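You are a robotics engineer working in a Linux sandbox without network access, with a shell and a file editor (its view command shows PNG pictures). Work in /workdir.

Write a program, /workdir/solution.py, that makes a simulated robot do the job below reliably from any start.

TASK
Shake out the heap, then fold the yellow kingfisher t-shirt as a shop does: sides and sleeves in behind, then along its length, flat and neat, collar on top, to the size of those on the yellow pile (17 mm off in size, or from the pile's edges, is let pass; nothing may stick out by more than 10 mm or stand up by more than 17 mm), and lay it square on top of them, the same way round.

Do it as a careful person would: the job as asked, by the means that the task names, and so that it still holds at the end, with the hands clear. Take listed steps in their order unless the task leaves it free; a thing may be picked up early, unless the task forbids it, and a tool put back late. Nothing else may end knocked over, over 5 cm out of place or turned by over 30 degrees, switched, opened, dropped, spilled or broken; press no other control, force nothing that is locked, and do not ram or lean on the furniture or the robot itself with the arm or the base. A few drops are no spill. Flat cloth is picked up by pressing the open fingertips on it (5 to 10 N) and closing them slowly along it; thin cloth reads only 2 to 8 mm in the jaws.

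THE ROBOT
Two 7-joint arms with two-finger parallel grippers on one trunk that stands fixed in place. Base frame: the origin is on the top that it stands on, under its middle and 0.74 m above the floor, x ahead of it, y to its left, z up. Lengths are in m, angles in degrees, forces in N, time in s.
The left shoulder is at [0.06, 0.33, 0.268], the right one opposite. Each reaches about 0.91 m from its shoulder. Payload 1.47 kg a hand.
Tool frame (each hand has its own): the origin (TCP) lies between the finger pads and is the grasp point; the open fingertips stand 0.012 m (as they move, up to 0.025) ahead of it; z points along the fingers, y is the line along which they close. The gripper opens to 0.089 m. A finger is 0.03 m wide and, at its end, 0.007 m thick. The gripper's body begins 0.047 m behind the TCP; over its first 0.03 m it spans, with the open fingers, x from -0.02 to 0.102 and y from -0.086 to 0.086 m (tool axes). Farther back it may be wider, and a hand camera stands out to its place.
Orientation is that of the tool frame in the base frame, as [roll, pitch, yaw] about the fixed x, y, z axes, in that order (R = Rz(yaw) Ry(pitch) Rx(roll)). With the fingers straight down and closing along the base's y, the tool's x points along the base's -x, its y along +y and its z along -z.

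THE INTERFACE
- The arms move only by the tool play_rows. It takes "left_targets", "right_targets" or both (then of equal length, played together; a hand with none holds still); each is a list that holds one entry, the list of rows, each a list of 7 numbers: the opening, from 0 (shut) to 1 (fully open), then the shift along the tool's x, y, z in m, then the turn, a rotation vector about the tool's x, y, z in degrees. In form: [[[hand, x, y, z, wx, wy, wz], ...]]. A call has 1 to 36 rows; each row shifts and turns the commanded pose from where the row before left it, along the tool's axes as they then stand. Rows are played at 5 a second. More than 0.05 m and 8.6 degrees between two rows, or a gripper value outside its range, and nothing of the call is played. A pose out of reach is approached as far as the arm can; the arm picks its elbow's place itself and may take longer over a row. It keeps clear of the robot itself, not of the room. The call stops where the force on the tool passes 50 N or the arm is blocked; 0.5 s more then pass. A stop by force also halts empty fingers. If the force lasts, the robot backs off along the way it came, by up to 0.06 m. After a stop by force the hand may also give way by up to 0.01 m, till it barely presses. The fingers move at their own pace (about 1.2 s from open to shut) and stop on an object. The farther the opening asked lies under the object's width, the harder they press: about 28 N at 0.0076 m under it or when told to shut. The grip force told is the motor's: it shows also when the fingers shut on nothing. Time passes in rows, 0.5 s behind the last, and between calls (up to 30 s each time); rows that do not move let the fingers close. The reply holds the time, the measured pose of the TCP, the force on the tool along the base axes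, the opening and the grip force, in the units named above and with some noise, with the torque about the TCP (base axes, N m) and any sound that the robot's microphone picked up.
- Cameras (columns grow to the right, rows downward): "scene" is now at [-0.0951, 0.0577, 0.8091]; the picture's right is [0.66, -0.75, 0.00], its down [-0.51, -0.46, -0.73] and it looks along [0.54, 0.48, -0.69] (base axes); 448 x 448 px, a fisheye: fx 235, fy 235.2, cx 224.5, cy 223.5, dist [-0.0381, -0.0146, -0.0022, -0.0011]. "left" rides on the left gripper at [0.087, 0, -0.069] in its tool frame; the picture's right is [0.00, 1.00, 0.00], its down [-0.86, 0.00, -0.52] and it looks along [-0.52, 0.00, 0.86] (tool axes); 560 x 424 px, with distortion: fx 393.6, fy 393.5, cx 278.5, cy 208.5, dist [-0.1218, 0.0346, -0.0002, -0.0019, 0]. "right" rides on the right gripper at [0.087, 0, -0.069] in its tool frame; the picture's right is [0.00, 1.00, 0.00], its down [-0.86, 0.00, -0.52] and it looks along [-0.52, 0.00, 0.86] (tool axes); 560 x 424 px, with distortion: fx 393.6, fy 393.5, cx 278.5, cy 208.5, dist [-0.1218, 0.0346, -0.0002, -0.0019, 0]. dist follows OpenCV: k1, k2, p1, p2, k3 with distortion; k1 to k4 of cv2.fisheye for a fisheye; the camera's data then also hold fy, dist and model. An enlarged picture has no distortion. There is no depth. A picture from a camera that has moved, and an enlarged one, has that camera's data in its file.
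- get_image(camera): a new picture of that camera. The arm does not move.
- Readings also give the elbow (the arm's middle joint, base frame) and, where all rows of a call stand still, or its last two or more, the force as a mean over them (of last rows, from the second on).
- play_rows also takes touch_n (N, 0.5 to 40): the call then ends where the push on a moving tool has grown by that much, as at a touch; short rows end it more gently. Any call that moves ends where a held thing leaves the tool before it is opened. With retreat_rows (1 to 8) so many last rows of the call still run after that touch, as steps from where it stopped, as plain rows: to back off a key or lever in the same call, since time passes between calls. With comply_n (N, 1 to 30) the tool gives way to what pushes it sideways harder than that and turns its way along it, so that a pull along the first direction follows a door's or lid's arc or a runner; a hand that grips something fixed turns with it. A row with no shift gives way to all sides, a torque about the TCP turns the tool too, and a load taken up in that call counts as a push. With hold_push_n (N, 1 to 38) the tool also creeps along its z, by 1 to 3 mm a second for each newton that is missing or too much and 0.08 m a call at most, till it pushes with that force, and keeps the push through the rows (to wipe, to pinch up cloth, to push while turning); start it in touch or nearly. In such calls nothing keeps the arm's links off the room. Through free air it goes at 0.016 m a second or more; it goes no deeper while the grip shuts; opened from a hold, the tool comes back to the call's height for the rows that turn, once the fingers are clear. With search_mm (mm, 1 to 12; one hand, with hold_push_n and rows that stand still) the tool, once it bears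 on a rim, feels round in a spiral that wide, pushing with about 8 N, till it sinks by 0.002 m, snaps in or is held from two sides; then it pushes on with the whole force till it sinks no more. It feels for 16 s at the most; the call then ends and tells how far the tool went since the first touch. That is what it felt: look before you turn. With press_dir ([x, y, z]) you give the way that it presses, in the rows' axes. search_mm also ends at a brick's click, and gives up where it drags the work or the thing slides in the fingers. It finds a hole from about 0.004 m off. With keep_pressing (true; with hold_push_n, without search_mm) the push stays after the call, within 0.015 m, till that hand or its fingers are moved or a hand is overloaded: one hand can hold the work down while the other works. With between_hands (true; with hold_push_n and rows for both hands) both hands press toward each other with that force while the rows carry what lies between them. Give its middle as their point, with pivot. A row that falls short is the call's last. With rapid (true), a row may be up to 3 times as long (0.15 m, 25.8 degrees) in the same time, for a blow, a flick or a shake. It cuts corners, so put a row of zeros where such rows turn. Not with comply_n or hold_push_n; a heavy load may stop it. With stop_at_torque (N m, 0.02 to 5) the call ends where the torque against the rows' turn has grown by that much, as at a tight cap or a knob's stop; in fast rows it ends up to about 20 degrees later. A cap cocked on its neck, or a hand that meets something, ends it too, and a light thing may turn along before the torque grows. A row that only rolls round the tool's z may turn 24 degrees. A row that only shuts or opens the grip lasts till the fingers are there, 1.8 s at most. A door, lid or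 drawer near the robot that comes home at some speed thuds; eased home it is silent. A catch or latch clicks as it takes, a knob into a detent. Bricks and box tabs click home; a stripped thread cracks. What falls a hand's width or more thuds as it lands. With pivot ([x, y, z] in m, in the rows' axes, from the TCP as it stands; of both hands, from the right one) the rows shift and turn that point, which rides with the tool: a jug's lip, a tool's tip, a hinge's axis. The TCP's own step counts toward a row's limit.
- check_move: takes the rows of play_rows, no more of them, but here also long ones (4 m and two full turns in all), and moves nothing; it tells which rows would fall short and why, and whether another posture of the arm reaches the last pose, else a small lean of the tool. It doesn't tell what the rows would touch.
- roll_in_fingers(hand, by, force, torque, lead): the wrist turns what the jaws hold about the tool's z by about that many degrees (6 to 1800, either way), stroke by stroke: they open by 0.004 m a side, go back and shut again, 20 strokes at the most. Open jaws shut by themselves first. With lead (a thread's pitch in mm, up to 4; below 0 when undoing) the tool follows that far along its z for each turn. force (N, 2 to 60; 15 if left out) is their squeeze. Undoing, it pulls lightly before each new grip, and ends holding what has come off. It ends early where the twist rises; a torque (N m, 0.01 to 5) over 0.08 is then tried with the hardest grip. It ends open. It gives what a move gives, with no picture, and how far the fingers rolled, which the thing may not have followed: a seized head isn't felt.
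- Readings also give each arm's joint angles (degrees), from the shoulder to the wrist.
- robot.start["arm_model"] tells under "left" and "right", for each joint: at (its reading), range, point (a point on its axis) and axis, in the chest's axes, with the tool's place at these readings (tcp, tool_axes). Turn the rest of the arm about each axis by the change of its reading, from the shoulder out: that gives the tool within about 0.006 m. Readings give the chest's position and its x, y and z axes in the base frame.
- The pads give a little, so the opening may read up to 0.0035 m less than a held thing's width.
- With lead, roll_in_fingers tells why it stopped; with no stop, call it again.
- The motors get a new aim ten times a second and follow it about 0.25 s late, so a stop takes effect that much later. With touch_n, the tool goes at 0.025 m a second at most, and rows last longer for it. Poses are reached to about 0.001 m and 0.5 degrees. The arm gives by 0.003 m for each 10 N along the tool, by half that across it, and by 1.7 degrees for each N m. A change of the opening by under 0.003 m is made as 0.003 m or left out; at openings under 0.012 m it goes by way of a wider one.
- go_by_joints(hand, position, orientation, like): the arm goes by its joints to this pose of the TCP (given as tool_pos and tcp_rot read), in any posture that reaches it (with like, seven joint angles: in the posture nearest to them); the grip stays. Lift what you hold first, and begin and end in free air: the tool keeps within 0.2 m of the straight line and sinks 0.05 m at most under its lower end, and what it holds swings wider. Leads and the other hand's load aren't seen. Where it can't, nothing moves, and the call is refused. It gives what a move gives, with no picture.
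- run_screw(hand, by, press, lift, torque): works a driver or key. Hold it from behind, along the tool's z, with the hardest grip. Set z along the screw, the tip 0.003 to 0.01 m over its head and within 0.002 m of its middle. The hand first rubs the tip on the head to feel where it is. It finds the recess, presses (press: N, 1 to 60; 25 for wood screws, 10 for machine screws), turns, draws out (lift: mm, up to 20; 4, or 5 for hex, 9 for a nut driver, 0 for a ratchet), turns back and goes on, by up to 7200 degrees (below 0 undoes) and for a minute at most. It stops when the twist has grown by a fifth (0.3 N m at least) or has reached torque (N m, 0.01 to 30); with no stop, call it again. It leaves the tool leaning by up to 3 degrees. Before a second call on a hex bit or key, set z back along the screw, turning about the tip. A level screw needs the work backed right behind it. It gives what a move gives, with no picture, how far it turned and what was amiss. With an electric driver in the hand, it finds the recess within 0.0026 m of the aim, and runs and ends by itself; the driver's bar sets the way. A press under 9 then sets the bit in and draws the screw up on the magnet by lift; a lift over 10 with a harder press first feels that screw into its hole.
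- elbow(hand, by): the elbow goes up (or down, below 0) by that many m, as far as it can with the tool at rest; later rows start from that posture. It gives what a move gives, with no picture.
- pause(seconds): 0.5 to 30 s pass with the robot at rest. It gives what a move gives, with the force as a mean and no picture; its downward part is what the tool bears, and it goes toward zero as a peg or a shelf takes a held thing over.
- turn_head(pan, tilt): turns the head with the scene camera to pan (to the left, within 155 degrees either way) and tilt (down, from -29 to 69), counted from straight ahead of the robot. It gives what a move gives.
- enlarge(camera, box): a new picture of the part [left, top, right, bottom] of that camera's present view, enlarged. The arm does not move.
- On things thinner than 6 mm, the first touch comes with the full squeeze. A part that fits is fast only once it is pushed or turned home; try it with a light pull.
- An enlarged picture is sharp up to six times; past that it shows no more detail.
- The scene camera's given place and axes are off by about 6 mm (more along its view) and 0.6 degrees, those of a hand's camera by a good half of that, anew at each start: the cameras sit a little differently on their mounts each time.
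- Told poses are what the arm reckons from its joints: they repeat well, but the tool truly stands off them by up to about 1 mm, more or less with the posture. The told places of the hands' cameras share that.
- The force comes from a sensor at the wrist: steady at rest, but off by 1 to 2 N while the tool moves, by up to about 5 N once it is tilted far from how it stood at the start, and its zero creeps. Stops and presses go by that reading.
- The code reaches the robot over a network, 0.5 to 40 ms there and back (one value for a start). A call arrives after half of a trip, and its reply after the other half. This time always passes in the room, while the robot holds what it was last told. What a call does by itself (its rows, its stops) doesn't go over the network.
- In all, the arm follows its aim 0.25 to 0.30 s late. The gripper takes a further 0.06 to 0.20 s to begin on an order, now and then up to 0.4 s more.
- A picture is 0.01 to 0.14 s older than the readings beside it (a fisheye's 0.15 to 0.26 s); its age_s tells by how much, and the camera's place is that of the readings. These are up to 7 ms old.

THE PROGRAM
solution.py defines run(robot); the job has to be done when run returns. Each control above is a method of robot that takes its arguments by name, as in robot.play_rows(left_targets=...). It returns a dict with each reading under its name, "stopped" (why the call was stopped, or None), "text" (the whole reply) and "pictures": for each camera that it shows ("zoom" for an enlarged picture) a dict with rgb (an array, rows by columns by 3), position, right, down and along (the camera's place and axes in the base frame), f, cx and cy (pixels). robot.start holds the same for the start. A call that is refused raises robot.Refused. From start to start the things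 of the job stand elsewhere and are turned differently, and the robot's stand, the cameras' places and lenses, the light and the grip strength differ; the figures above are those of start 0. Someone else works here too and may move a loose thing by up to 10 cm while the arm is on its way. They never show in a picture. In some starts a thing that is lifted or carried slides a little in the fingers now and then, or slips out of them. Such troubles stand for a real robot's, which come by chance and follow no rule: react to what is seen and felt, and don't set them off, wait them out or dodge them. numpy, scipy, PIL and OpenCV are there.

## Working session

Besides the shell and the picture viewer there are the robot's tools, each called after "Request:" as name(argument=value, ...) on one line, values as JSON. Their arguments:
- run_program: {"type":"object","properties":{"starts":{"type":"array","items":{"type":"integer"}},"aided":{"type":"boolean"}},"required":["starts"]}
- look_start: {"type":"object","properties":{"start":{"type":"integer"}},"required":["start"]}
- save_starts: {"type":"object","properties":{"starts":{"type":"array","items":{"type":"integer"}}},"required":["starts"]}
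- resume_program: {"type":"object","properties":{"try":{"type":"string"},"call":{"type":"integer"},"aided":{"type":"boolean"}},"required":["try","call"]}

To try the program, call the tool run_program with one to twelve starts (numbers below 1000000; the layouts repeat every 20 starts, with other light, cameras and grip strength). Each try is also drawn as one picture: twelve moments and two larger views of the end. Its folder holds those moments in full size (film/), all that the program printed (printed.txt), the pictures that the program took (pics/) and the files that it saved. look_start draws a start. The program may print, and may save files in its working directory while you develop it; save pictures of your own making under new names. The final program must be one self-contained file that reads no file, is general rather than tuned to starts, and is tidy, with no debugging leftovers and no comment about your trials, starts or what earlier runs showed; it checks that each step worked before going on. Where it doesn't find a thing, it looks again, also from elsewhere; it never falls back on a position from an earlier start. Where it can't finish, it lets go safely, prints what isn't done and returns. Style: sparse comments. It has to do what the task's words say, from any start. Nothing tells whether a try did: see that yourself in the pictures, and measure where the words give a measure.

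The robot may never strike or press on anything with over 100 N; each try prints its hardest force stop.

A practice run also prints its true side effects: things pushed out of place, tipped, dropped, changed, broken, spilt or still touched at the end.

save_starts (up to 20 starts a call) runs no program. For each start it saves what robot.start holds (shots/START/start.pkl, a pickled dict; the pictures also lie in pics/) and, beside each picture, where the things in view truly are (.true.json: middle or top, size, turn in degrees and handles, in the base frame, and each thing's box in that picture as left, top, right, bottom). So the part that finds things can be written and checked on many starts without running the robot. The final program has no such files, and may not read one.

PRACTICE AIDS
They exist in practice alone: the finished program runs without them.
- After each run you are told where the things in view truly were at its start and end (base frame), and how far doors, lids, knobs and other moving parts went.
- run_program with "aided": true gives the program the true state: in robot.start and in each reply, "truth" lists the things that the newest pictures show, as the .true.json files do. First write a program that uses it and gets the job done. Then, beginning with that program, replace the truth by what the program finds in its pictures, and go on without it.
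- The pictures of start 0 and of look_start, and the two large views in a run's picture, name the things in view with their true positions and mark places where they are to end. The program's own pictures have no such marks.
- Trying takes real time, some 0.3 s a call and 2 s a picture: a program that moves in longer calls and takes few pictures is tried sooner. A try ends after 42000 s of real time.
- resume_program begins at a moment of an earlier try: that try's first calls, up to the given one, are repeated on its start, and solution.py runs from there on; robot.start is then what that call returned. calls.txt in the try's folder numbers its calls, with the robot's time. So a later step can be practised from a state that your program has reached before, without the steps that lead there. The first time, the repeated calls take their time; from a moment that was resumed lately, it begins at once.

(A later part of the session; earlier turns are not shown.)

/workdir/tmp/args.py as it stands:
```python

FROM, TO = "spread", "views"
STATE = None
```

```bash
cd /workdir && cat dev/stage.py dev/see.py
```

```text
def choose_postures(arms, rows, flips):
    """Start posture and half turn of the wrist for each hand that leave most room along the rows."""
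    options = {}
    for h, path in rows.items():
        mid = heading(path[0][:2] - SHOULDER[h]) + 180
        turns = sorted({nearest(path[0][3] + f, mid) - path[0][3] for f in flips})
        turn, twist = np.array([(f, t) for f in turns for t in (-50, -25, 0, 25, 50, 75)], float).T
        q = arms[h].postures(path[0], path[0][3] + turn, twist)
        room, track = arms[h].follow(q, path, turn)
        options[h] = (q, turn, room, track, 1e-4 * np.abs(twist - 10) + 3e-5 * np.abs(q[:, 6]))
    if len(rows) == 1:
        (h, (q, turn, room, _, cost)), = options.items()
        i = int(np.argmax(np.minimum(room, 0.04) - cost))
        return {h: (q[i], turn[i])}, room[i]
    a, b = options["left"], options["right"]
    gap = np.array([(np.linalg.norm(track[None, :, :, None] - b[3][:, :, None], axis=-1)
                     - Arm.RADII[:, None] - Arm.RADII).min((1, 2, 3)) for track in a[3]])
    rooms = np.array(np.broadcast_arrays(a[2][:, None], b[2][None], gap))
    score = np.minimum(rooms.min(0), 0.03) + 0.5 * np.minimum(rooms, 0.04).sum(0) - a[4][:, None] - b[4][None]
    i, j = np.unravel_index(np.argmax(score), score.shape)
    log("   rooms", rooms[:, i, j].round(3))
    return {"left": (a[0][i], a[1][i]), "right": (b[0][j], b[1][j])}, rooms[:, i, j].min()


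CELL = 0.001
CORNER = np.array([0.0, -0.5])
CELLS = (700, 1200)
GRID = np.stack(np.indices(CELLS), -1) * CELL + CORNER


def plan_view(cam, image, z=0.0):
    """The image as it would look from straight above if all lay at height z, and where it is known."""
    coarse = np.stack(np.indices((CELLS[0] // 10 + 1, CELLS[1] // 10 + 1)), -1) * 10 * CELL + CORNER
    uv = cam.project(np.dstack([coarse, np.full(coarse.shape[:2], z)])).astype(np.float32)
    at = (np.indices(CELLS) / 10).astype(np.float32)
    uv = np.dstack([ndimage.map_coordinates(uv[..., k], at, order=1) for k in (0, 1)])
    flat, known = (cv2.remap(a.astype(np.float32), uv, None, cv2.INTER_LINEAR) for a in (image, cam.clear))
    return flat, known > 0.99


def table_texture(cam):
    rgb, known = plan_view(cam, cam.rgb)
    soft = cv2.GaussianBlur(rgb, (0, 0), 2) + 4
    tint = soft / soft.sum(2, keepdims=True)
    near = known & (GRID[..., 0] < 0.5)
    yellow = yellowness(soft)
    plain = near & (yellow < np.median(yellow[near]))
    bare = known & (np.linalg.norm(tint - np.median(tint[plain], 0), axis=2) < 0.06)
    grey = np.log(rgb.mean(2) + 8)
    detail = cv2.GaussianBlur(grey, (0, 0), 1.5) - cv2.GaussianBlur(grey, (0, 0), 7)
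    return detail * bare, ndimage.minimum_filter(bare, 65)


def matches(a, b, half=24, reach=24):
    """Places where two cameras show the same patch of the table."""
    (da, good_a), (db, good_b) = a, b
    out = []
    for i in range(60, 540, 25):
        for j in range(60, CELLS[1] - 60, 25):
            if not (good_a[i, j] and good_b[i, j]):
                continue
            wide = half + reach
            score = cv2.matchTemplate(db[i - wide:i + wide + 1, j - wide:j + wide + 1],
                                      da[i - half:i + half + 1, j - half:j + half + 1], cv2.TM_CCOEFF_NORMED)
            k, m = np.unravel_index(np.argmax(score), score.shape)
            if score[k, m] < 0.6 or not (0 < k < 2 * reach and 0 < m < 2 * reach):
                continue
            fine = [0.5 * (s[0] - s[2]) / (s[0] - 2 * s[1] + s[2] - 1e-9) for s in (score[k - 1:k + 2, m], score[k, m - 1:m + 2])]
            out.append([GRID[i, j], GRID[i, j] + (np.array([k, m]) - reach + fine) * CELL])
    return np.array(out).reshape(-1, 2, 2)


def calibrate(cams):
    """Corrections of the camera mounts that make all views of the table agree."""
    names = ("scene", *HANDS)
    textures = [table_texture(c) for c in cams]
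    pairs = []
    for i, j in zip(*np.triu_indices(len(cams), 1)):
        found = matches(textures[i], textures[j]) if cams[j].name != "scene" else []
        if len(found):
            pairs.append([(cams[k], np.c_[found[:, n], np.zeros(len(found))] - cams[k].pos) for n, k in enumerate((i, j))])
    spread = np.outer([1, 0.6, 0.6], [0.006] * 3 + [0.01] * 3)

    def landing(cam, rays, fixes):
        true = cam.corrected(fixes[names.index(cam.name)])
        d = rays @ cam.R.T @ true.R
        return true.pos[:2] - d[:, :2] * (true.pos[2] / d[:, 2:])

    def misfit(x):
        fixes = x.reshape(3, 6) * spread
        return np.concatenate([x] + [(landing(*a, fixes) - landing(*b, fixes)).ravel() / 0.001 for a, b in pairs])

    x = least_squares(misfit, np.zeros(18), loss="soft_l1").x
    fit = least_squares(misfit, x, loss="cauchy")
    log("calibration", len(fit.fun) // 2, "median mm", np.median(np.abs(fit.fun[18:])).round(2), fit.x.round(1))
    return dict(zip(names, fit.x.reshape(3, 6) * spread))


def yellowness(rgb):
    r, g, b = np.moveaxis(np.asarray(rgb, np.float32), -1, 0)
    return (np.minimum(r, g) - b) / (np.maximum(r, g) + 6)


def yellow(cam):
    """Above 0 where the picture shows the shirts' colour, in light, in shade or in glare."""
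    r, g, b = np.moveaxis(cv2.GaussianBlur(cam.rgb.astype(np.float32), (0, 0), 0.6), -1, 0)
    depth = g - b - 0.6 * np.abs(r - g)
    purity = depth / (g + 6)
    sure = (purity > 0.42) & (depth > 35)
    depth /= np.percentile(depth[sure], 70) if sure.sum() > 200 else 150
    glare = np.min([g - 230, g - b - 30, 0.35 * (g - b) - (r - g)], 0) / 100 - (cam.name != "scene")
    return np.max([depth - 0.5, np.minimum(purity - 0.36, depth - 0.35), glare], 0)


def print_share(cam, outline3):
    """How much of what lies within these points shows the bird's blue."""
    inside = np.zeros(cam.rgb.shape[:2], np.uint8)
    cv2.fillConvexPoly(inside, cv2.convexHull(cam.project(outline3).round().astype(np.int32)), 1)
    r, g, b = cv2.GaussianBlur(cam.rgb.astype(np.float32), (0, 0), 1)[inside > 0].T
    return np.mean((b > 1.3 * r) & (b > g) & (b > 60))


def blobs(mask, least=0.004):
    """Outlines of the mask's parts in m, the largest first."""
    mask = cv2.morphologyEx(mask.astype(np.uint8), cv2.MORPH_OPEN, np.ones((3, 3), np.uint8))
    found = cv2.findContours(mask, cv2.RETR_EXTERNAL, cv2.CHAIN_APPROX_NONE)[0]
    found = sorted((c for c in found if cv2.contourArea(c) * CELL**2 > least), key=cv2.contourArea, reverse=True)
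    return [c[:, 0, ::-1] * CELL + CORNER for c in found]


def filled(outline, grow=0.0):
    mask = np.zeros(CELLS, np.uint8)
    pts = np.round((outline - CORNER) / CELL).astype(np.int32)[:, ::-1].copy()
    cv2.fillPoly(mask, [pts], 1)
    if grow:
        cv2.polylines(mask, [pts], True, int(grow > 0), int(2 * abs(grow) / CELL))
    return mask > 0


def hull(points):
    corners = cv2.convexHull(points.astype(np.float32))[:, 0]
    return np.vstack([np.linspace(a, b, int(np.linalg.norm(b - a) / CELL) + 1, endpoint=False)
                      for a, b in zip(corners, np.roll(corners, -1, 0))])


def raised(points, z):
    return np.c_[points, np.full(len(points), z)]


def cloth_mask(cam, z):
    score, known = plan_view(cam, yellow(cam), z)
    return (score > 0) & known


def on_board(cam, outline, z):
    rgb, known = plan_view(cam, cam.rgb, z)
    ring = rgb[filled(outline, 0.015) & ~filled(outline, 0.005) & known]
    return len(ring) > 0 and np.mean(ring[:, 0] > 0.97 * ring[:, 1]) > 0.5


def bare_share(cam, region, z):
    """How much of the region shows a colour other than the shirts'."""
    rgb, known = plan_view(cam, cam.rgb, z)
    bare = ~cloth_mask(cam, z) & (np.ptp(rgb, axis=2) > 0.15 * rgb.max(2)) & (rgb.max(2) > 45)
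    return (bare & region & known).sum() / max((region & known).sum(), 1)


def same_shape(a, b):
    """Whether two outlines differ by little more than a shift and a turn."""
    a, b = (o - GRID[filled(o)].mean(0) for o in (a, b))
    turned = [Frame((0, 0), angle).of(a) for angle in range(-30, 31, 2)]
    return min(max(cKDTree(p).query(q)[0].max() for p, q in ((t, b), (b, t))) for t in turned) < 0.018


def height_of(top, other, outline, z):
    """Height at which two cameras agree best on what the first shows inside the outline."""
    px = top.project(raised(GRID[filled(outline, -0.015)][::7], z))
    tints = [cv2.GaussianBlur(yellowness(c.rgb), (0, 0), 1) for c in (top, other)]

    def sample(k, at):
        return ndimage.map_coordinates(tints[k], at.T[::-1], order=1, mode="nearest")

    heights = np.arange(0.0, 0.15, 0.001)
    fits = [np.corrcoef(sample(0, px), sample(1, other.project(top.on_plane(px, h))))[0, 1] for h in heights]
    log("height", heights[np.argmax(fits)], max(fits))
    return heights[np.argmax(fits)]


class Frame:
    """Axes on the table: u along the angle, v to its left."""

    def __init__(self, origin, angle):
        self.origin, self.angle = np.array(origin, float), angle
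        self.U, self.V = unit(angle), unit(angle + 90)

    def at(self, u, v):
        return self.origin + u * self.U + v * self.V

    def of(self, xy):
        return (np.asarray(xy) - self.origin) @ np.array([self.U, self.V]).T


def edge_line(uv, side, low, high):
    """Slope and offset of the outline's left (1) or right (-1) edge between two values of u."""
    stations = np.arange(low, high, 0.004)
    rim = [(u, side * (side * uv[np.abs(uv[:, 0] - u) < 0.002, 1]).max(initial=-1)) for u in stations]
    u, v = np.array(rim).T
    keep = np.abs(v) < 1
    if keep.sum() < 4:
        raise Upset("the shirt does not have the expected outline")
    for _ in range(3):
        line = np.polyfit(u[keep], v[keep], 1)
        off = np.abs(np.polyval(line, u) - v)
        keep = off <= max(0.0015, np.percentile(off, 70))
    return line


def folded_shirt(outline):
    """Middle and axis (from the collar to the fold), length and width of a folded shirt seen from above."""
    middle, (a, b), angle = cv2.minAreaRect(outline.astype(np.float32))
    f = Frame(middle, angle + 90 * (b > a))
    u = f.of(GRID[filled(outline)])[:, 0]
    f = Frame(middle, f.angle + 180 * ((u < u.min() + 0.02).sum() > (u > u.max() - 0.02).sum()))
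    uv = f.of(outline)
    slopes = [edge_line(uv, s, -0.075, 0.085)[0] for s in (1, -1)] + [-edge_line(uv[:, ::-1], 1, -0.07, 0.07)[0]]
    f = Frame(middle, nearest(f.angle + math.degrees(np.median(slopes)), 0))
    uv = f.of(outline)
    left, right = (edge_line(uv, s, -0.075, 0.085)[1] for s in (1, -1))
    fold, tips = edge_line(uv[:, ::-1], 1, -0.07, 0.07)[1], uv[:, 0].min()
    return Frame(f.at((fold + tips) / 2, (left + right) / 2), f.angle), fold - tips, left - right


def edge_at(uv, side, u, reach=0.01):
    return np.polyval(edge_line(uv, side, u - reach, u + reach + 1e-6), u)


def corners_of(outline, reach=25, widest=128):
    """Indices of the outline's outward corners."""
    back, ahead = (np.roll(outline, k, 0) - outline for k in (reach, -reach))
    turn = back[:, 0] * ahead[:, 1] - back[:, 1] * ahead[:, 0]
    angle = np.degrees(np.arctan2(np.abs(turn), (back * ahead).sum(1)))
    between = np.round((outline + (back + ahead) / 3 - CORNER) / CELL).astype(int)
    angle[~filled(outline)[tuple(between.T)]] = 180
    angle += 1e-6 * np.arange(len(angle))
    return np.flatnonzero((angle < widest) & (angle == ndimage.minimum_filter1d(angle, 2 * reach, mode="wrap")))


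def find_hem(outline):
    """Frame at the middle of a straight edge as long as the hem, with u into the cloth, and half its length."""
    inside = GRID[filled(outline)][::5]
    best, found = 0.3, None
    for a, b in itertools.permutations(outline[corners_of(outline)], 2):
        half = np.linalg.norm(a - b) / 2
        if not 0.85 < half / HEM_HALF < 1.08:
            continue
        f = Frame((a + b) / 2, heading(a - b) - 90)
        u, v = f.of(inside).T
        band = (u > 0) & (u < 0.07) & (np.abs(v) < half)
        stray = (u < 0.07) & (np.abs(v) < half + 0.08) & ~band
        misfit = abs(1 - (band.sum() - stray.sum()) * 5 * CELL**2 / (0.14 * half)) + abs(1 - half / HEM_HALF)
        if misfit < best:
            best, found = misfit, (f, half)
    log("hem misfit", round(best, 2))
    return found


def body_of(outline, upto):
    """Frame at the middle of the near edge, along the sides as far as u = upto; the width and the length."""
    f = Frame((outline[:, 0].min(), outline[:, 1].mean()), 0)
    for _ in range(3):
        left, right = (edge_line(f.of(outline), s, 0.025, upto) for s in (1, -1))
        f = Frame(f.at(0, (left[1] + right[1]) / 2), f.angle + math.degrees(math.atan((left[0] + right[0]) / 2)))
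        width = np.polyval(left - right, upto / 2)
        f = Frame(f.at(edge_at(f.of(outline)[:, ::-1], -1, 0, 0.4 * width), 0), f.angle)
    return f, width, f.of(outline)[:, 0].max()


def far_ends(outline, clearance):
    """The two corners farthest apart that the left and the right hand can take, each with the heading into the cloth."""
    points = outline[::3]
    worth = np.zeros(len(points))
    worth[corners_of(outline, 15, 135) // 3] = 0.03
    worth = ndimage.maximum_filter1d(worth, 7, mode="wrap") - (points[:, 0] > 0.535) - (points[:, 0] < 0.12)
    worth -= clearance(points) < 0.025
    left, right = (worth - (np.linalg.norm(points - SHOULDER[h], axis=1) < 0.25) for h in HANDS)
    apart = points[:, None] - points
    score = np.linalg.norm(apart, axis=2) + left[:, None] + right - (apart @ unit(80) < 0)
    inside = GRID[filled(outline)]
    ends = points[list(np.unravel_index(np.argmax(score), score.shape))]
    return [(p, heading(inside[np.linalg.norm(inside - p, axis=1) < 0.035].mean(0) - p)) for p in ends]
```

```bash
cd /workdir && sed -n 1,270p dev/job.py
```

```text
def tip_pose(xy, z, yaw, lean=(0, 0), gap=0.0):
    """The pose that has the fingertips at this place."""
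    return np.r_[np.r_[xy, z] - TIP * frame(yaw, *lean)[:, 2], yaw, lean, gap / FULL]


def view_pose(xy, yaw):
    """The pose that has the hand's camera straight above this place."""
    lean = -20 * unit(yaw)
    return np.r_[np.r_[xy, 0.47] - frame(yaw, *lean) @ EYE, yaw, lean, 1.0]


def abreast(stations, twist):
    """Poses for hands side by side. A station: x, y, z, heading from right to left, half the span, lean ahead."""
    stations = np.array(stations, float)
    steps = [np.linspace(a, b, 2 + int(abs(b[3] - a[3]) // 25))[1:] for a, b in zip(stations, stations[1:])]
    return {h: np.array([P((x, y) + SIDE[h] * half * unit(across), z, across + 90 + SIDE[h] * twist,
                           lean * unit(across - 90), 0) for x, y, z, across, half, lean in [stations[0], *(s for part in steps for s in part)]])
            for h in HANDS}


def shoulder_pose(h, tip, axis, hang, slopes):
    """A hand at a shoulder of the folded shirt, which lies along the axis (hang 0) or hangs (hang 1).

    slopes: the angles between the fingers and the cloth while it lies and while it hangs.
    """
    s = SIDE[h]
    slope = np.interp(hang**0.85, (0, 1), slopes)
    r = rz(axis) @ about([0, 1, 0], 85 * hang) @ frame(90 * s - s * SKEW, *unit(-s * SKEW) * (90 - slope))
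    lean = lean_of(r)
    return tip_pose(tip[:2], tip[2], nearest(yaw_of(r, lean), 180 + axis - s * (90 + SKEW * (1 - hang))), lean)


def drawn_off(pose, away):
    """Poses in which the fingers open and wipe the cloth's edge flat as they leave along this heading."""
    steps = ((0.005, 0.001, 0.12), (0.01, 0.002, 0.24), (0.015, 0.003, 0.34), (0.022, 0.004, 0.34),
             (0.03, 0.009, 0.34), (0.035, 0.04, 0.34), (0.035, 0.08, 0.34))
    upright = -max(pose[4], 0)
    return [pose + np.r_[unit(away) * d, z, 0, upright * np.interp(z, (0.009, 0.08), (0, 1)), 0, grip] for d, z, grip in steps]


class Pile(collections.namedtuple("Pile", "frame length width top")):
    def clearance(self, points):
        """How far the points lie to the right of the pile's board."""
        return -self.frame.of(points)[..., 1] - self.width / 2 - BOARD_RIM

    def has_moved(self, cam):
        rim = np.array([self.frame.at(u * self.length, v * self.width) for u, v in ((-0.4, -0.5), (0.5, -0.5), (0.5, 0.5), (-0.4, 0.5))])
        share = bare_share(cam, filled(rim, -0.006) & ~filled(rim, -0.022), self.top); log("wood", cam.name, round(share, 3))
        return share > 0.22


class Folder(Bot):
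    pile = cam = outline = trail = None
    shaken = False

    def look_down(self, xy, yaws=(90, 270, 180)):
        h = "left" if xy[1] > -0.05 else "right"
        poses = [view_pose(xy, yaw) for yaw in yaws]
        pose = max(poses, key=lambda p: min(self.plan({h: [p, p]}, (0,))[1], 0.03))
        self.park([OTHER[h]])
        self.stage({h: [pose, pose]}, (0,))
        return self.look(h)

    def tune_cameras(self):
        self.take(self.robot.turn_head(pan=0, tilt=62))
        self.park()
        self.head = self.look("scene")
        cams = [self.zoom([(x, y + d, 0) for x in (0.1, 0.55) for d in (-0.2, 0.2)]) for y in (0.15, -0.15)]
        for xy, yaw in (((0.38, -0.2), 90), ((0.42, -0.14), 270), ((0.33, 0.1), 270), ((0.36, 0.08), 90)):
            cams.append(self.look_down(xy, [yaw]))
        self.fix = calibrate(cams)

    def find_pile(self):
        def piles(cam, z):
            return [hull(o) for o in blobs(cloth_mask(cam, z), 0.01) if on_board(cam, o, z)]

        places = ([self.pile.frame.origin] if self.pile else []) + LOOKOUTS
        for xy in places:
            top = self.look_down(xy)
            found = piles(top, 0.05)
            if found and np.linalg.norm(found[0].mean(0) - xy) > 0.03:
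                top = self.look_down(found[0].mean(0))
                found = piles(top, 0.05)
            if found:
                z = height_of(top, self.look_down(found[0].mean(0) - (0, 0.12)), found[0], 0.05)
                self.pile = Pile(*folded_shirt(hull(top.on_plane(top.project(raised(found[0], 0.05)), z)[:, :2])), z)
                log("pile", self.pile.frame.origin.round(4), round(self.pile.frame.angle, 1), np.round(self.pile[1:], 4))
                return
        raise Upset("the yellow pile was not found")

    def loose_cloth(self, cam, z):
        """The camera's plan of yellow cloth other than the pile."""
        f, length, width, top = self.pile
        box = [(*f.at(u * length, v * width), h) for u in (-0.58, 0.58) for v in (-0.58, 0.58) for h in (0, top)]
        return cloth_mask(cam, z) & ~filled(hull(cam.on_plane(cam.project(box), z)[:, :2]))

    def survey(self, z=0.005):
        """Finds the shirt's outline, taking its rim to lie at height z."""
        self.park()
        self.cam = self.look("scene")
        if self.pile.has_moved(self.cam):
            self.find_pile()
            self.park()
        found = blobs(self.loose_cloth(self.cam, z))
        if found:
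            self.cam = self.zoom(raised(found[0], z))
            found = blobs(self.loose_cloth(self.cam, z))
        for xy in LOOKOUTS[::-1]:
            if not found:
                self.cam = self.look_down(xy)
                found = blobs(self.loose_cloth(self.cam, z))
        if not found:
            raise Upset("the shirt was not found")
        self.outline = found[0]
        show(self, "survey")
        return self.outline

    def has_moved(self):
        cam = self.zoom(raised(np.vstack([self.outline - 0.06, self.outline + 0.06]), 0))
        near = filled(self.outline, 0.12) & ~filled(self.outline, 0.015)
        return bool(blobs(self.loose_cloth(cam, 0.005) & near, 0.0005))

    def pinch(self, spots, then, thick=False):
        """Takes the cloth by its edge: the inner finger holds it down while the outer one comes along the table.

        spots: hand -> the inner finger's place, the heading into the cloth and the opening. The postures are
        chosen to suit the poses in `then`; gives the half turns of the wrists that these need.
        """
        tilts, give, rise = ((8, 12), (-0.002, 0.003), 0.003) if thick else ((3, 3), (-0.004, 0.012), 0)
        middle = np.mean([spot[0] for spot in spots.values()], 0)

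        def pose(h, shut=0.0, up=0.0, deeper=0.0):
            at, inward, jaw = spots[h]
            n, gap, tilt = unit(inward), (jaw + deeper) * (1 - shut), np.interp(shut, (0, 0.75), tilts)
            z = up - 0.0014 + (gap / 2 + 0.007) * math.radians(tilt) + np.interp(shut, (0.4, 0.8), (0, rise))
            return tip_pose(at + n * (deeper - gap / 2), z, yaw[h], n * tilt, gap)

        def start(h):
            out = pose(h)[:2] - middle
            x, y = middle + out * max(1, 0.12 / np.linalg.norm(out))
            return P((x, y) if x > 0.22 else (0.22, np.clip(y, -0.12, 0.12)), 0.15, yaw[h], (0, 0), 0.4)

        yaw = {h: nearest(spots[h][1] + 90, then[h][0][3], 180) for h in spots}
        turns = self.stage({h: [start(h), pose(h, up=0.05), pose(h), *then[h]] for h in spots})
        yaw = {h: yaw[h] + turns[h] for h in spots}
        self.go({h: [pose(h, up=0.06), pose(h, up=0.035)] for h in spots})
        if self.has_moved():
            raise Hitch("the shirt was moved")
        rest = {h: self.force(h)[2] for h in spots}
        todo = list(spots)
        for deeper in (0, 0.005, 0.011):
            self.go({h: [pose(h, 0, up, deeper) for up in (0.03, 0.016, 0.008, 0)] for h in todo}); show(self, "pressed")
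            ease = {h: np.clip((self.force(h)[2] - rest[h] - 7) / 2500, *give) for h in todo}
            for h in todo: dbg_look(self, h)
            try:
                self.play({h: [pose(h, t, ease[h], deeper) for t in np.r_[np.arange(7) / 8, 1, 1]] for h in todo})
            except Stopped:
                left = {h: 1 - self.opening(h) / (spots[h][2] + deeper) for h in todo}
                self.play({h: [pose(h, t, ease[h] + 0.002, deeper) for t in (left[h], (left[h] + 1) / 2, 1, 1)] for h in todo})
            for _ in range(3):
                if any(self.opening(h) > 0.0035 and self.last[h + "_grasp_force"] < 10 for h in todo):
                    show(self, "still closing")
                    self.play({h: [self.aim[h]] * 3 for h in todo})
            show(self, "shut", True)
            todo = [h for h in todo if self.opening(h) < 0.001]
            if not todo:
                self.trail = {h: [] for h in spots}
                return turns
            log("MISS", todo)
            self.go({h: self.pose(h) + 0.03 * UP for h in todo})
        raise Hitch("the fingers did not catch the cloth")

    def holds(self, h):
        return self.grip[h] < 0.05 and self.opening(h) > 0.0004

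    def carry(self, goals, turns, step=0.04, **opts):
        paths = self.route({h: np.array(g) + YAW * turns[h] for h, g in goals.items()}, step)
        try:
            self.play(paths, **opts)
        finally:
            reached = np.argmin(sum(np.linalg.norm(np.array(p)[:, :3] - self.pos(h), axis=1) for h, p in paths.items()))
            self.trail = {h: self.trail[h] + p[:reached + 1] for h, p in paths.items()}
        if not all(self.holds(h) for h in goals):
            raise Hitch("the cloth slipped out of the fingers")

    def release(self, away):
        self.trail = None
        try:
            self.go({h: drawn_off(self.aim[h], a) for h, a in away.items()})
        except Stopped:
            self.drop()

    def let_go(self):
        """Takes what the hands still hold back the way it came, and leaves it on the table."""
        with contextlib.suppress(Upset, self.robot.Refused):
            if self.trail and self.trail["left"] and any(self.holds(h) for h in HANDS):
                self.go({h: poses[::-1] for h, poses in self.trail.items()})
        with contextlib.suppress(Upset, self.robot.Refused):
            self.drop()

    def rise(self):
        """Takes the low hands up and away from the trunk."""
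        low = {h: self.pose(h) for h in HANDS if self.pos(h)[2] < 0.15}
        if low:
            self.go({h: [P(z=max(p[2], 0.1)), P((max(p[0], 0.26 + 0.3 * abs(p[1])), p[1]), 0.18, lean=(0, 0))] for h, p in low.items()})

    def drop(self):
        self.trail = None
        self.go({h: P(grip=0.36) for h in HANDS}, wait=2)
        self.rise()

    def shake_out(self):
        above = self.look_down(self.outline.mean(0))
        self.park()
        ends = far_ends((blobs(filled(self.outline, 0.005) & cloth_mask(above, 0.008)) or [self.outline])[0], self.pile.clearance)
        spots = {h: (p + 0.02 * unit(a), a, 0.033) for h, (p, a) in zip(HANDS, ends)}
        left, right = (spots[h][0] for h in HANDS)
        half, y = max(np.linalg.norm(left - right) / 2, 0.1), -0.025

        def at(x, z, lean=0):
            return x, y, z, 90, half, lean

        lift = [(*(left + right) / 2, 0.12, nearest(heading(left - right), 75), half, 0), at(0.42, 0.5)]
        turns = self.pinch(spots, abreast(lift + [(x, y, z, 90, 0.235, lean) for x, z, lean in (OUTWARD[0], *INWARD[1:])], 0))
        self.carry(abreast(lift, 0), turns, 0.048)
        slack = self.force("right")[1] - self.force("left")[1]
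        while half < 0.26 and self.force("right")[1] - self.force("left")[1] < slack + 1.8:
            half += 0.015
            self.carry(abreast([at(0.42, 0.5)], 0), turns)
        show(self, "stretched %.3f" % half)
        half -= 0.012
        self.carry(abreast([at(0.42, z) for z in (0.5, 0.38, 0.5, 0.5, 0.38, 0.5, 0.5)], 0), turns, 0.13, rapid=True)
        sheet = np.array([(0.42, y + v, z) for v in (-0.1, 0.1) for z in (0.3, 0.44)])
        share = print_share(self.zoom(sheet + (0, 0, 0.03)), sheet); log("cuff print share", share)
        self.carry(abreast([at(*station) for station in (OUTWARD if share > 0.01 else INWARD)], 0), turns); show(self, "cuffs laid")
        self.drop()

    def lay_by_hem(self, f, hem_half, across):
        """Hangs the shirt by its hem and lays it face down. If the other side faces the trunk, it is laid
        sideways instead, so that the hands can change corners; then the answer is False."""
        uv = f.of(self.outline)
        uv = uv[(uv[:, 0] < 0.06) & (np.abs(uv[:, 1]) < hem_half + 0.03)]
        across = nearest(f.angle + 90, across, 180)
        spots = {}
        for h in HANDS:
            s = SIDE[h] * round(unit(across) @ f.V)
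            v = edge_at(uv, s, 0.025) - s * 0.02
            spots[h] = (f.at(edge_at(uv[:, ::-1], -1, v) + 0.016, v), f.angle, JAW)
        left, right = (spots[h][0] for h in HANDS)
        span = np.linalg.norm(left - right) / 2
        half = min(span + 0.008, HEM_HALF - 0.018)
        lift = [(*(left + right) / 2, 0.08, across, span, 0), (0.45, MIDDLE_Y, 0.5, 90, half, 10)]
        # The left cuff needs room for a finger between itself and the board.
        shy = np.clip(0.04 - self.pile.clearance((0.42, MIDDLE_Y + 0.243)), 0, 0.045); log("shy", shy)
        bed = Frame((0.135, MIDDLE_Y - shy / 3), -math.degrees(shy / 0.43))
        down = [(*bed.at(u, 0), z, bed.angle + 90, half, lean) for u, z, lean in ((0.425, 0.45, 20), (0.215, 0.24, 0), (0, 0.03, -35))]
        aside = [(0.34, y, z, 0, half, lean) for y, z, lean in ASIDE]
        turns = self.pinch(spots, abreast(lift + down + lift[1:] + (aside if abs(across - 90) < 60 else []), 90))
        self.carry(abreast(lift, 90), turns)
        sheet = np.array([(0.46, MIDDLE_Y + y, z) for y in (-0.11, 0.11) for z in (0.08, 0.42)])
        share = print_share(self.zoom(sheet), sheet); log("print share", share)
        facing = share > 0.004
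        self.carry(abreast(lift[1:] + (down if facing else aside), 90), turns); show(self, "hem laid")
        if facing:
            self.drop()
        else:
            self.release(dict.fromkeys(HANDS, 90))
            self.rise()
```

```bash
cd /workdir && sed -n 270,520p dev/job.py; cat dev/main.py dev/dbg.py dev/go.sh dev/sum.sh
```

```text
            self.rise()
        return facing

    def lies_flat(self):
        """Whether the shirt lies spread and face down before the trunk, its hem nearest."""
        hem = find_hem(self.outline)
        if not hem or abs(nearest(hem[0].angle, 0)) > 10:
            return False
        f, width, length = body_of(self.outline, 0.22)
        uv = f.of(self.outline)
        neck = [uv[s * uv[:, 1] > 0.02, 0].max() for s in (1, -1)]
        log("flat?", f.origin.round(4), round(f.angle, 1), round(width, 4), np.round(neck, 4))
        return (abs(width / (2 * HEM_HALF) - 1.02) < 0.05 and 1.35 < min(neck) / (2 * HEM_HALF) < 1.47
                and f.origin[0] < 0.14 and abs(f.origin[1] - MIDDLE_Y) < 0.04
                and print_share(self.cam, raised(self.outline, 0)) < 0.002)

    def spread(self):
        """Shakes the shirt out and lays it flat."""
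        tries = 2
        across = 75
        for _ in range(12):
            self.survey()
            if self.lies_flat() and self.shaken:
                return
            hem = find_hem(self.outline)
            if hem and self.shaken and tries:
                tries -= 1
                across = 75 if self.lay_by_hem(*hem, across) else 180
            else:
                self.shake_out()
                self.shaken, tries, across = True, 3, 75
        raise Upset("the shirt could not be spread out")

    def brush(self, f, length, hands):
        """Tips over sleeves that stand up or lie folded back."""
        stroke = ((0.1, 0.11, 0.12), (0.1, 0.11, 0.05), (0.1, 0.11, 0.013), (0.15, 0.225, 0.012), (0.155, 0.24, 0.035), (0.155, 0.24, 0.14))
        paths = {h: np.array([tip_pose(f.at(length - u, SIDE[h] * v), z, f.angle + 114 * SIDE[h], gap=0.04) for u, v, z in stroke])
                 for h in hands}
        turns = self.stage(paths)
        self.go({h: path + YAW * turns[h] for h, path in paths.items()}, 0.025)

    def splay(self, f):
        """Draws out sleeves that lie tucked under."""
        uv = f.of(self.outline)
        spots, paths = {}, {}
        for h, s in SIDE.items():
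            inward = f.angle + 180 + 28 * s
            at = f.at(edge_at(uv[:, ::-1], 1, 0.154 * s), 0.154 * s) + 0.017 * unit(inward)
            spots[h] = (at, inward, JAW)
            paths[h] = [P(at + u * f.U + s * v * f.V, z, inward + 90 * s, (0, 0), 0) for u, v, z in
                        ((-0.042, 0.002, 0.16), (-0.032, 0.007, 0.12), (-0.007, -0.058, 0.04), (0.003, 0.004, 0.035))]
        self.carry(paths, self.pinch(spots, paths), 0.03)
        self.drop()

    def sleeves_out(self):
        for least, mend in ((0.06, "brush"), (0.048, "splay"), (0.048, "brush"), (0, None)):
            f, width, length = body_of(self.outline, 0.22)
            reach = {h: (s * f.of(self.outline)[:, 1]).max() - width / 2 for h, s in SIDE.items()}; log("sleeves", reach)
            short = [h for h in HANDS if reach[h] < least]
            if not short or not mend:
                break
            self.brush(f, length, short) if mend == "brush" else self.splay(f)
            self.survey()
        spots = ((0.089, 0.16), (0.124, 0.165), (0.159, 0.17), (0.114, 0.205), (0.144, 0.205))
        self.pat({h: [f.at(length - u, SIDE[h] * v) for u, v in spots] for h in HANDS},
                 {h: f.angle + 25 * SIDE[h] for h in HANDS}, 0.002, 0.035)

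    def pat(self, places, angle, z, clear, lean=(0, 0), staged=False):
        """Presses the cloth down to height z at these places, the fingers side by side across the angle."""
        if not staged:
            self.stage({h: [tip_pose(ps[0], z + 0.12, angle[h] + 180, lean)] + [tip_pose(p, z, angle[h] + 180, lean) for p in ps]
                        for h, ps in places.items()})
        with contextlib.suppress(Stopped):
            self.go({h: [tip_pose(p, t, nearest(angle[h], self.pose(h)[3], 180), lean, 0.014)
                         for p in ps for t in (clear, clear - 0.001, z, z, clear)] for h, ps in places.items()}, 0.045)
        self.go({h: P(z=z + 0.15) for h in places}); show(self, "patted")

    def fold_side(self, s):
        """Folds the right (-1) and then the left (1) side over, with its sleeve."""
        f, width, length = body_of(self.survey(), 0.22)
        uv = f.of(self.outline)
        wanted = self.pile.width + 0.004
        if s < 0:
            hem_v, top_v = -wanted / 2, -wanted / 2
        else:
            hem_v, top_v = edge_at(uv, -1, 0.03, 0.02) + wanted, edge_at(uv, -1, 0.37, 0.03) + wanted
        line = Frame(f.at(0.03, hem_v), heading(f.at(0.37, top_v) - f.at(0.03, hem_v)))
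        log("side", s, f.origin.round(4), round(f.angle, 1), round(width, 4), round(length, 4), "line", line.at(0, 0).round(4), line.at(0.34, 0).round(4))
        v = edge_at(uv, s, 0.025) - s * 0.017
        hem = f.at(edge_at(uv[:, ::-1], -1, v) + 0.02, v)
        inward = f.angle - s * 60
        corner = self.outline[np.argmax(uv @ (0.25, s))]
        cuff = corner + 0.017 * unit(inward) + 0.013 * unit(inward - s * 90)
        log("clearance", self.pile.clearance(corner))
        if self.pile.clearance(corner) < 0.012:
            raise Upset("the sleeve lies too near the pile")
        near = "left" if s > 0 else "right"
        spots = {near: (cuff, inward, JAW), OTHER[near]: (hem, f.angle - s * 90, JAW)}
        log("   cuff", f.of(corner).round(4), "hem", f.of(hem).round(4))

        def arc(h, lean):
            at, inward, _ = spots[h]
            slack, end = (CUFF_SLACK, 0.012 if s < 0 else 0.02) if h == near else (HEM_SLACK, 0.012)
            r = s * line.of(at)[1] - slack
            skew = nearest(inward - line.angle + s * 90, 0)
            return [tip_pose(at - s * line.V * r * (1 - math.cos(math.pi * t)),
                             0.72 * r * math.sin(math.pi * t) + end * min(1, 2 * t) + 0.002,
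                             nearest(inward + 90, 180, 180) - 2 * skew * t, s * line.V * lean * t) for t in np.arange(1, 13) / 12]

        options = [{near: arc(near, a), OTHER[near]: arc(OTHER[near], b)} for a, b in ((25, 12), (25, 0), (12, 0), (0, 0))]
        paths = max(options, key=lambda paths: min(self.plan(paths)[1], 0.015))
        self.carry(paths, self.pinch(spots, paths), 0.048); show(self, "folded")
        self.release({h: 2 * line.angle - spots[h][1] + 180 for h in HANDS})
        self.go({OTHER[near]: P((0.25, -0.2 * s), 0.2, lean=(0, 0)), near: P(lean=(0, 0))})
        places = ((0.069, 0.022), (0.104, 0.022), (0.139, 0.022), (0.089, 0.067), (0.124, 0.067), (0.159, 0.067), (0.109, 0.112), (0.144, 0.112))
        self.pat({near: [line.at(length - 0.03 - u, -s * v) for u, v in places]}, {near: line.angle},
                 0.004 if s < 0 else 0.006, 0.045, staged=True)

    def fold_up(self):
        """Draws the shirt out by its shoulders, folds them back onto the hem and creases the fold."""
        f, width, length = body_of(self.survey(0.003), 0.4)
        uv = f.of(self.outline)
        log("strip", f.origin.round(4), round(f.angle, 1), round(width, 4), round(length, 4), [(u, round(edge_at(uv, 1, u), 4), round(edge_at(uv, -1, u), 4)) for u in (0.02, 0.1, 0.2, 0.3, 0.35, 0.4)])
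        if abs(width - self.pile.width - 0.008) > 0.015 or np.ptp(uv[:, 1]) > self.pile.width + 0.028 or length < 0.41:
            raise Upset("the sides are not folded to the pile's width")
        beyond, back, out = 0.04, 0.036, 0.25 - f.origin[0]
        held = {h: edge_at(uv, s, length - 0.06) - s * 0.024 for h, s in SIDE.items()}

        def poses(g, stations, ahead=0.0):
            return {h: [tip_pose(g.at(u + SIDE[h] * ahead, v), z, g.angle + 180 + 90 * SIDE[h], lean * g.U) for u, z, lean in stations]
                    for h, v in held.items()}

        line = length - back
        draw = poses(f, ((line + 0.01, 0.02, -3), (line + out, 0.04, 0)))
        over = ((line - 0.03, 0.075, 0), (line - 0.1, 0.09, 5), (line - 0.25, 0.08, 10),
                (back - beyond + 0.05, 0.06, 15), (back - beyond + 0.012, 0.035, 20), (back - beyond, 0.02, 20))
        g = Frame(f.at(out, 0), f.angle)
        turns = self.pinch({h: (f.at(line, v), f.angle + 180, 0.038) for h, v in held.items()},
                           {h: draw[h] + poses(g, over)[h] for h in HANDS})
        self.carry(draw, turns); show(self, "drawn")
        found = blobs(self.loose_cloth(self.zoom([(*g.at(u, v), 0) for u in (-0.06, 0.3) for v in (-0.14, 0.14)]), 0.005))
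        if not found or abs(g.of(found[0])[:, 0].min()) > 0.04:
            raise Upset("the shirt did not follow when it was drawn out")
        # The shirt swings toward the hand with the deeper bite; that hand has to stop short by as much.
        g = body_of(found[0], 0.2)[0]
        ahead = g.U @ (self.pos("right") - self.pos("left"))[:2] / 2
        log("hem now", g.origin, g.angle, ahead)
        self.carry(poses(g, over, ahead), turns); show(self, "collar folded")
        for h in HANDS: dbg_look(self, h)
        self.release(dict.fromkeys(HANDS, g.angle + 180))
        self.rise()
        g, _, length = body_of(self.survey(0.012), 0.17); log("before crease", g.origin, g.angle, length)
        self.pat({"right": [g.at(length - 0.012, v) for v in (0.016, -0.016, 0.048, -0.048, 0.078, -0.078)]},
                 {"right": g.angle}, 0.006, 0.045)

    def stack(self):
        """Takes all layers beside the collar and lays the shirt on the pile."""
        self.find_pile()
        self.survey(0.01)
        self.look_down(self.outline.mean(0)); self.park()  #DBG
        f, length, width = folded_shirt(hull(self.outline))
        log("package", f.origin.round(4), round(f.angle, 1), round(width, 4), round(length, 4))
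        if abs(length - self.pile.length - 0.004) > 0.02:
            raise Upset("the shirt is not folded to the pile's length")
        hang, half = length - 0.042, 0.07
        spots = {h: (f.at(length / 2 - hang, s * half), f.angle - SKEW * s, 0.046) for h, s in SIDE.items()}
        pile, top = self.pile.frame, self.pile.top + 0.007

        def lay(h, g, z, slopes):
            poses = [shoulder_pose(h, (*g.at(length / 2, SIDE[h] * half), top + hang + 0.035), g.angle, 1, slopes)]
            for t in np.arange(13) / 12:
                back, up = np.abs(unit(90 - 90 * t)) ** 1.2
                tip = (*g.at(length / 2 - hang * back, SIDE[h] * half), z + 0.007 + (hang - 0.012) * up)
                poses.append(shoulder_pose(h, tip, g.angle, 1 - t, slopes))
            return poses

        lift = {h: lay(h, f, 0, (80, 0))[-2::-2] for h in HANDS}
        down = {"left": lay("left", pile, top, (110, 0)), "right": lay("right", pile, top, (78, -30))}
        away = {h: pile.angle + 180 - SKEW * s for h, s in SIDE.items()}
        turns = self.pinch(spots, {h: lift[h] + down[h][1::3] + drawn_off(down[h][-1], away[h])[4:] for h in HANDS}, True)
        for h in HANDS: dbg_look(self, h)
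        self.carry(lift, turns, 0.04); show(self, "lifted")
        sheet = [(*f.at(length / 2, v), z) for v in (-0.13, 0.13) for z in (0.03, 0.32)]
        cam = self.zoom(sheet + [(*f.at(-length / 2, v), 0) for v in (-0.13, 0.13)])
        if blobs(self.loose_cloth(cam, 0) & ~filled(hull(cam.on_plane(cam.project(sheet))[:, :2]), 0.01), 0.001):
            log("LAYERS?")
        self.carry({h: down[h][:1] * 3 for h in HANDS}, turns, 0.03)
        for cam in (self.look("left"), self.look("right"), self.zoom([(*pile.at(u, v), z) for u in (-0.15, 0.15) for v in (-0.13, 0.13) for z in (0, 0.15)])): self.pile.has_moved(cam)  #DBG
        self.carry(down, turns, 0.03); show(self, "laid", True)
        for h in HANDS: dbg_look(self, h)
        self.release(away); show(self, "released", True)
        self.go({"left": P(pile.at(0.03, 0.1), 0.25, lean=(0, 0)), "right": P((0.4, 0.05), 0.25, lean=(0, 0))})
        end_views(self)  #DBG

    def smooth(self):
        """Pats the shirt flat on the pile, as deep as a first press shows that it gives."""
        pile, z = self.pile.frame, self.pile.top + 0.026
        self.park(["right"])
        poses = [tip_pose(pile.at(0.03, 0), z + up, pile.angle + 180, gap=0.014) for up in (0.12, 0.04)]
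        turn = self.stage({"left": poses})["left"]
        self.go({"left": poses[1] + YAW * turn})
        rest = self.force("left")[2]
        while self.force("left")[2] < rest + 4 and z > self.pile.top + 0.006:
            z -= 0.002
            self.go({"left": tip_pose(pile.at(0.03, 0), z, pile.angle + 180 + turn, gap=0.014)}); show(self, "felt %.3f" % z)
        self.go({"left": poses[1] + YAW * turn})
        rows = ((0.092, (0, 0.035, -0.035, 0.07, -0.07), 0), (0.055, (0.07, 0.025, -0.025, -0.07), 0), (0.018, (-0.07, -0.025, 0.025, 0.07), 0),
                (-0.02, (0.07, 0.025, -0.025, -0.07), -5), (-0.057, (-0.07, -0.035, 0.035, 0.07), -12), (-0.088, (0.07, 0.042, -0.042, -0.07), -15))
        for u, vs, lean in rows:
            self.pat({"left": [pile.at(u, v) for v in vs]}, {"left": pile.angle}, z + 0.002 - lean * 0.0002, z + 0.04, (lean, 0), lean == 0)

    def faults(self):
        """What keeps the shirt from lying square on the pile, as seen from above."""
        f, length, width, top = self.pile
        cam = self.look_down(f.origin)
        self.park()
        found = [o for o in blobs(cloth_mask(cam, top + 0.02), 0.01) if np.linalg.norm(o.mean(0) - f.origin) < 0.1]
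        if not found or blobs(self.loose_cloth(self.look("scene"), 0.005)):
            return ["the shirt does not lie on the pile"]
        uv = f.of(found[0])
        over = np.r_[uv.max(0), -uv.min(0)] - np.array([length, width] * 2) / 2; log("over", over.round(4), print_share(cam, raised(found[0], top + 0.02)))
        return ["the shirt is not square with the pile's edges"] * int(np.abs(over).max() > 0.02)

    def fold_and_stack(self):
        """After a hitch that left the shirt as it was, that step is done again; after other upsets, all of them."""
        steps = [self.spread, self.sleeves_out, lambda: self.fold_side(-1), lambda: self.fold_side(1), self.fold_up, self.stack]
        step = upsets = 0
        step = self.first  #DBG
        while step < len(steps):
            if step > self.final: return  #DBG
            dump(self, "before %s clock %.1f" % (NAMES[step], self.last["clock"]))  #DBG
            try:
                steps[step]()
                step += 1
            except (Upset, self.robot.Refused) as why:
                log("UPSET in", NAMES[step], why); show(self, "upset", True); dbg_look(self, "scene")
                upsets += 1
                if upsets > RETRIES:
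                    raise
                before = self.outline
                self.let_go()
                if not (isinstance(why, Hitch) and step and same_shape(before, self.survey())):
                    step = 0

def dump(job, tag):
    p = job.pile
    log("STATE", tag, repr(dict(fix={k: v.round(6).tolist() for k, v in job.fix.items()},
        pile=[p.frame.origin.round(5).tolist(), round(float(p.frame.angle), 3), *map(float, p[1:])])))

def report(job):
    ts = job.last.get("truth") or []
    t = truth(job); p = [x for x in ts if x["name"].startswith("folded")]
    if t and p:
        p = max(p, key=lambda x: x["centre"][2]); f = Frame(p["centre"][:2], p["yaw"] - 90)
        log("REPORT pile", p["centre"], p["yaw"], "corners", (f.of(np.array(t["corners"])[:, :2]) * 1000).round().tolist(),
            "neck", (f.of(t["neck"][:2]) * 1000).round(), "own", (f.of(np.array(t["own_corners"])[:, :2]) * 1000).round().tolist(), "top", t["top_z"], "centre", (f.of(t["centre"][:2]) * 1000).round(), t["centre"][2])

def end_views(job):
    C = job.pile.frame.origin
    job.look_down(C, [90])
    job.stage({"left": [P(C + [0, -0.25], 0.11, 270, (0, 85), 0.34)] * 2}, (0,)); job.look("left")
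    show(job, "end"); report(job)
    job.park()

NAMES = "spread sleeves right left up stack smooth views".split()

def run(robot):
    global RETRIES
    RETRIES = 2
    job = Folder(robot)
    job.first, job.final = NAMES.index(FROM), NAMES.index(TO)
    if STATE:
        job.head = job.look("scene"); job.shaken = True
        job.fix = {k: np.array(v) for k, v in STATE["fix"].items()}
        o, a, *rest = STATE["pile"]; job.pile = Pile(Frame(o, a), *rest)
        if FROM == "sleeves": job.survey()
    else:
        job.tune_cameras(); job.find_pile(); log([t for t in job.last.get("truth") or [] if t["name"].startswith("folded")][-1:])
    try:
        job.fold_and_stack()
        if job.final >= 6:
            dump(job, "before smooth clock %.1f" % job.last["clock"])
            job.smooth(); end_views(job); log("FAULTS", job.faults())
        else:
            job.survey()
    except (Upset, robot.Refused) as why:
        log("GAVE UP", why); job.let_go()
    dump(job, "end clock %.1f" % job.last["clock"])

import time as _time, pickle as _pickle
_T0 = _time.time()
_STARTS = {0: [0.5007, -0.003, 0.3144], 1: [0.4618, -0.0264, 0.3261], 2: [0.4627, 0.0064, 0.3609], 3: [0.3878, -0.0519, 0.3375], 4: [0.4627, -0.0102, 0.3358], 5: [0.3859, -0.066, 0.3247], 6: [0.4627, -0.0012, 0.3509], 7: [0.3903, -0.0321, 0.3118], 8: [0.3898, -0.0339, 0.3165], 9: [0.3858, -0.0645, 0.2943], 10: [0.384, -0.0782, 0.3371], 11: [0.4601, -0.046, 0.3534], 12: [0.3847, -0.0723, 0.3281], 13: [0.4584, -0.0595, 0.2746], 14: [0.4626, -0.0163, 0.364], 15: [0.5016, -0.0277, 0.2801], 16: [0.4628, -0.008, 0.2821], 17: [0.4625, -0.0178, 0.3654], 18: [0.389, -0.0469, 0.2867], 19: [0.3897, -0.0384, 0.3253]}
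_print = print
def log(*a):
    a = [str(x).replace('np.float64', '') for x in a]
    with open("log.txt", "a") as f:
        _print(*a, file=f)
def which(robot):
    p = np.array(robot.start["right_tool_pos"])
    return min(_STARTS, key=lambda i: np.linalg.norm(p - _STARTS[i]))
def truth(b):
    for t in (b.last.get("truth") or []):
        if "kingfisher" in t.get("name", ""):
            return t
def show(b, tag="", q=False):
    r = b.last
    log("##", tag, "t=%.1f real=%d" % (r["clock"], _time.time() - _T0), "stop=%s" % r.get("stopped") if r.get("stopped") else "")
    for h in HANDS:
        p = b.pose(h)
        log("   ", h[0], r[h + "_tool_pos"], p[3:6].round().tolist(), "F", r[h + "_ft_force"], "op", r[h + "_opening"], r[h+"_grasp_force"], "elb", r[h+"_elbow"][0], r[h + "_joint angles"] if q else "")
    t = truth(b)
    if t: log("    T", t.get("own_corners"), "neck", t.get("neck"), "open", t.get("lies_open"), "top", t.get("top_z"))
MODEL = {'left': {'at': [48.9, -33.88, -26.42, 123.46, -14.38, 87.72, -152.88], 'range': [[-175.0, 175.0], [-116.0, 118.0], [-175.0, 175.0], [-3.0, 181.0], [-175.0, 175.0], [-95.0, 178.0], [-175.0, 175.0]], 'point': [[0.06, 0.33, 0.0], [0.06, 0.33, 0.0], [-0.0474, 0.4531, 0.2433], [-0.0041, 0.439, 0.2695], [0.3121, 0.2989, 0.3303], [0.3121, 0.2989, 0.3303], [0.3796, 0.2643, 0.2332]], 'axis': [[0.0, 0.0, -1.0], [0.7536, 0.6574, 0.0], [0.3664, -0.42, -0.8303], [0.4321, 0.8671, -0.248], [-0.8895, 0.4551, 0.0414], [0.4555, 0.8903, 0.0002], [0.0014, -0.0009, 1.0]], 'slides': [False, False, False, False, False, False, False], 'tcp': [0.3794, 0.2645, 0.0834], 'tool_axes': [[-1.0, -0.0005, 0.0014], [-0.0005, 1.0, 0.0009], [-0.0014, 0.0009, -1.0]]}, 'right': {'at': [25.79, 4.89, 11.9, 95.12, -0.98, 80.08, -142.15], 'range': [[-175.0, 175.0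], [-116.0, 118.0], [-175.0, 175.0], [-3.0, 181.0], [-175.0, 175.0], [-95.0, 178.0], [-175.0, 175.0]], 'point': [[0.06, -0.33, 0.0], [0.06, -0.33, 0.0], [0.0825, -0.3191, 0.292], [0.1239, -0.2871, 0.2876], [0.4018, -0.0731, 0.305], [0.4018, -0.0731, 0.305], [0.4618, -0.0265, 0.208]], 'axis': [[0.0, 0.0, 1.0], [-0.4351, 0.9004, 0.0], [0.0768, 0.0371, 0.9964], [-0.6107, 0.7917, 0.0176], [0.7781, 0.6041, -0.1721], [-0.6131, 0.79, 0.0008], [-0.0004, 0.0007, -1.0]], 'slides': [False, False, False, False, False, False, False], 'tcp': [0.4617, -0.0264, 0.0582], 'tool_axes': [[-1.0, 0.0006, 0.0004], [0.0006, 1.0, 0.0007], [-0.0004, 0.0007, -1.0]]}}
def dbg_look(b, h):
    b.look(h)
#!/bin/sh
# usage: go.sh FROM TO [rundir]   (state taken from the rundir's log, line 'before FROM')
cd /workdir
st=None
[ -n "$3" ] && st=$(grep -E "^STATE (before $1|end)" $3/log.txt | head -1 | sed 's/^[^{]*//')
printf '\nFROM, TO = "%s", "%s"\nSTATE = %s\n' "$1" "$2" "$st" > tmp/args.py
dev/mk.sh dev/main.py tmp/args.py
#!/bin/sh
# short log
for d in "$@"; do echo "=== $d"; grep -v "^STATE" $d/log.txt | grep -vE "^    [lr] |rooms|^stage room 0.(0[1-9]|1|00[4-9])|^    T|^(left|right)_|chest|head pan|joints allow|## (pressed|shut|survey|patted|drawn|half|folded|collar|laid|lifted|released|end)|^calib|^ *-?[0-9.]+ .*\]$|^height|^\[\{|^held|^hem now|^before crease|misfit 0.3|^wood scene 0.[01]|^clearance 0.[1-9]|## felt" | sed -E 's/ real=[0-9]+//; s/\{.left.: \(\[.*//' | uniq | cut -c1-230; done
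```

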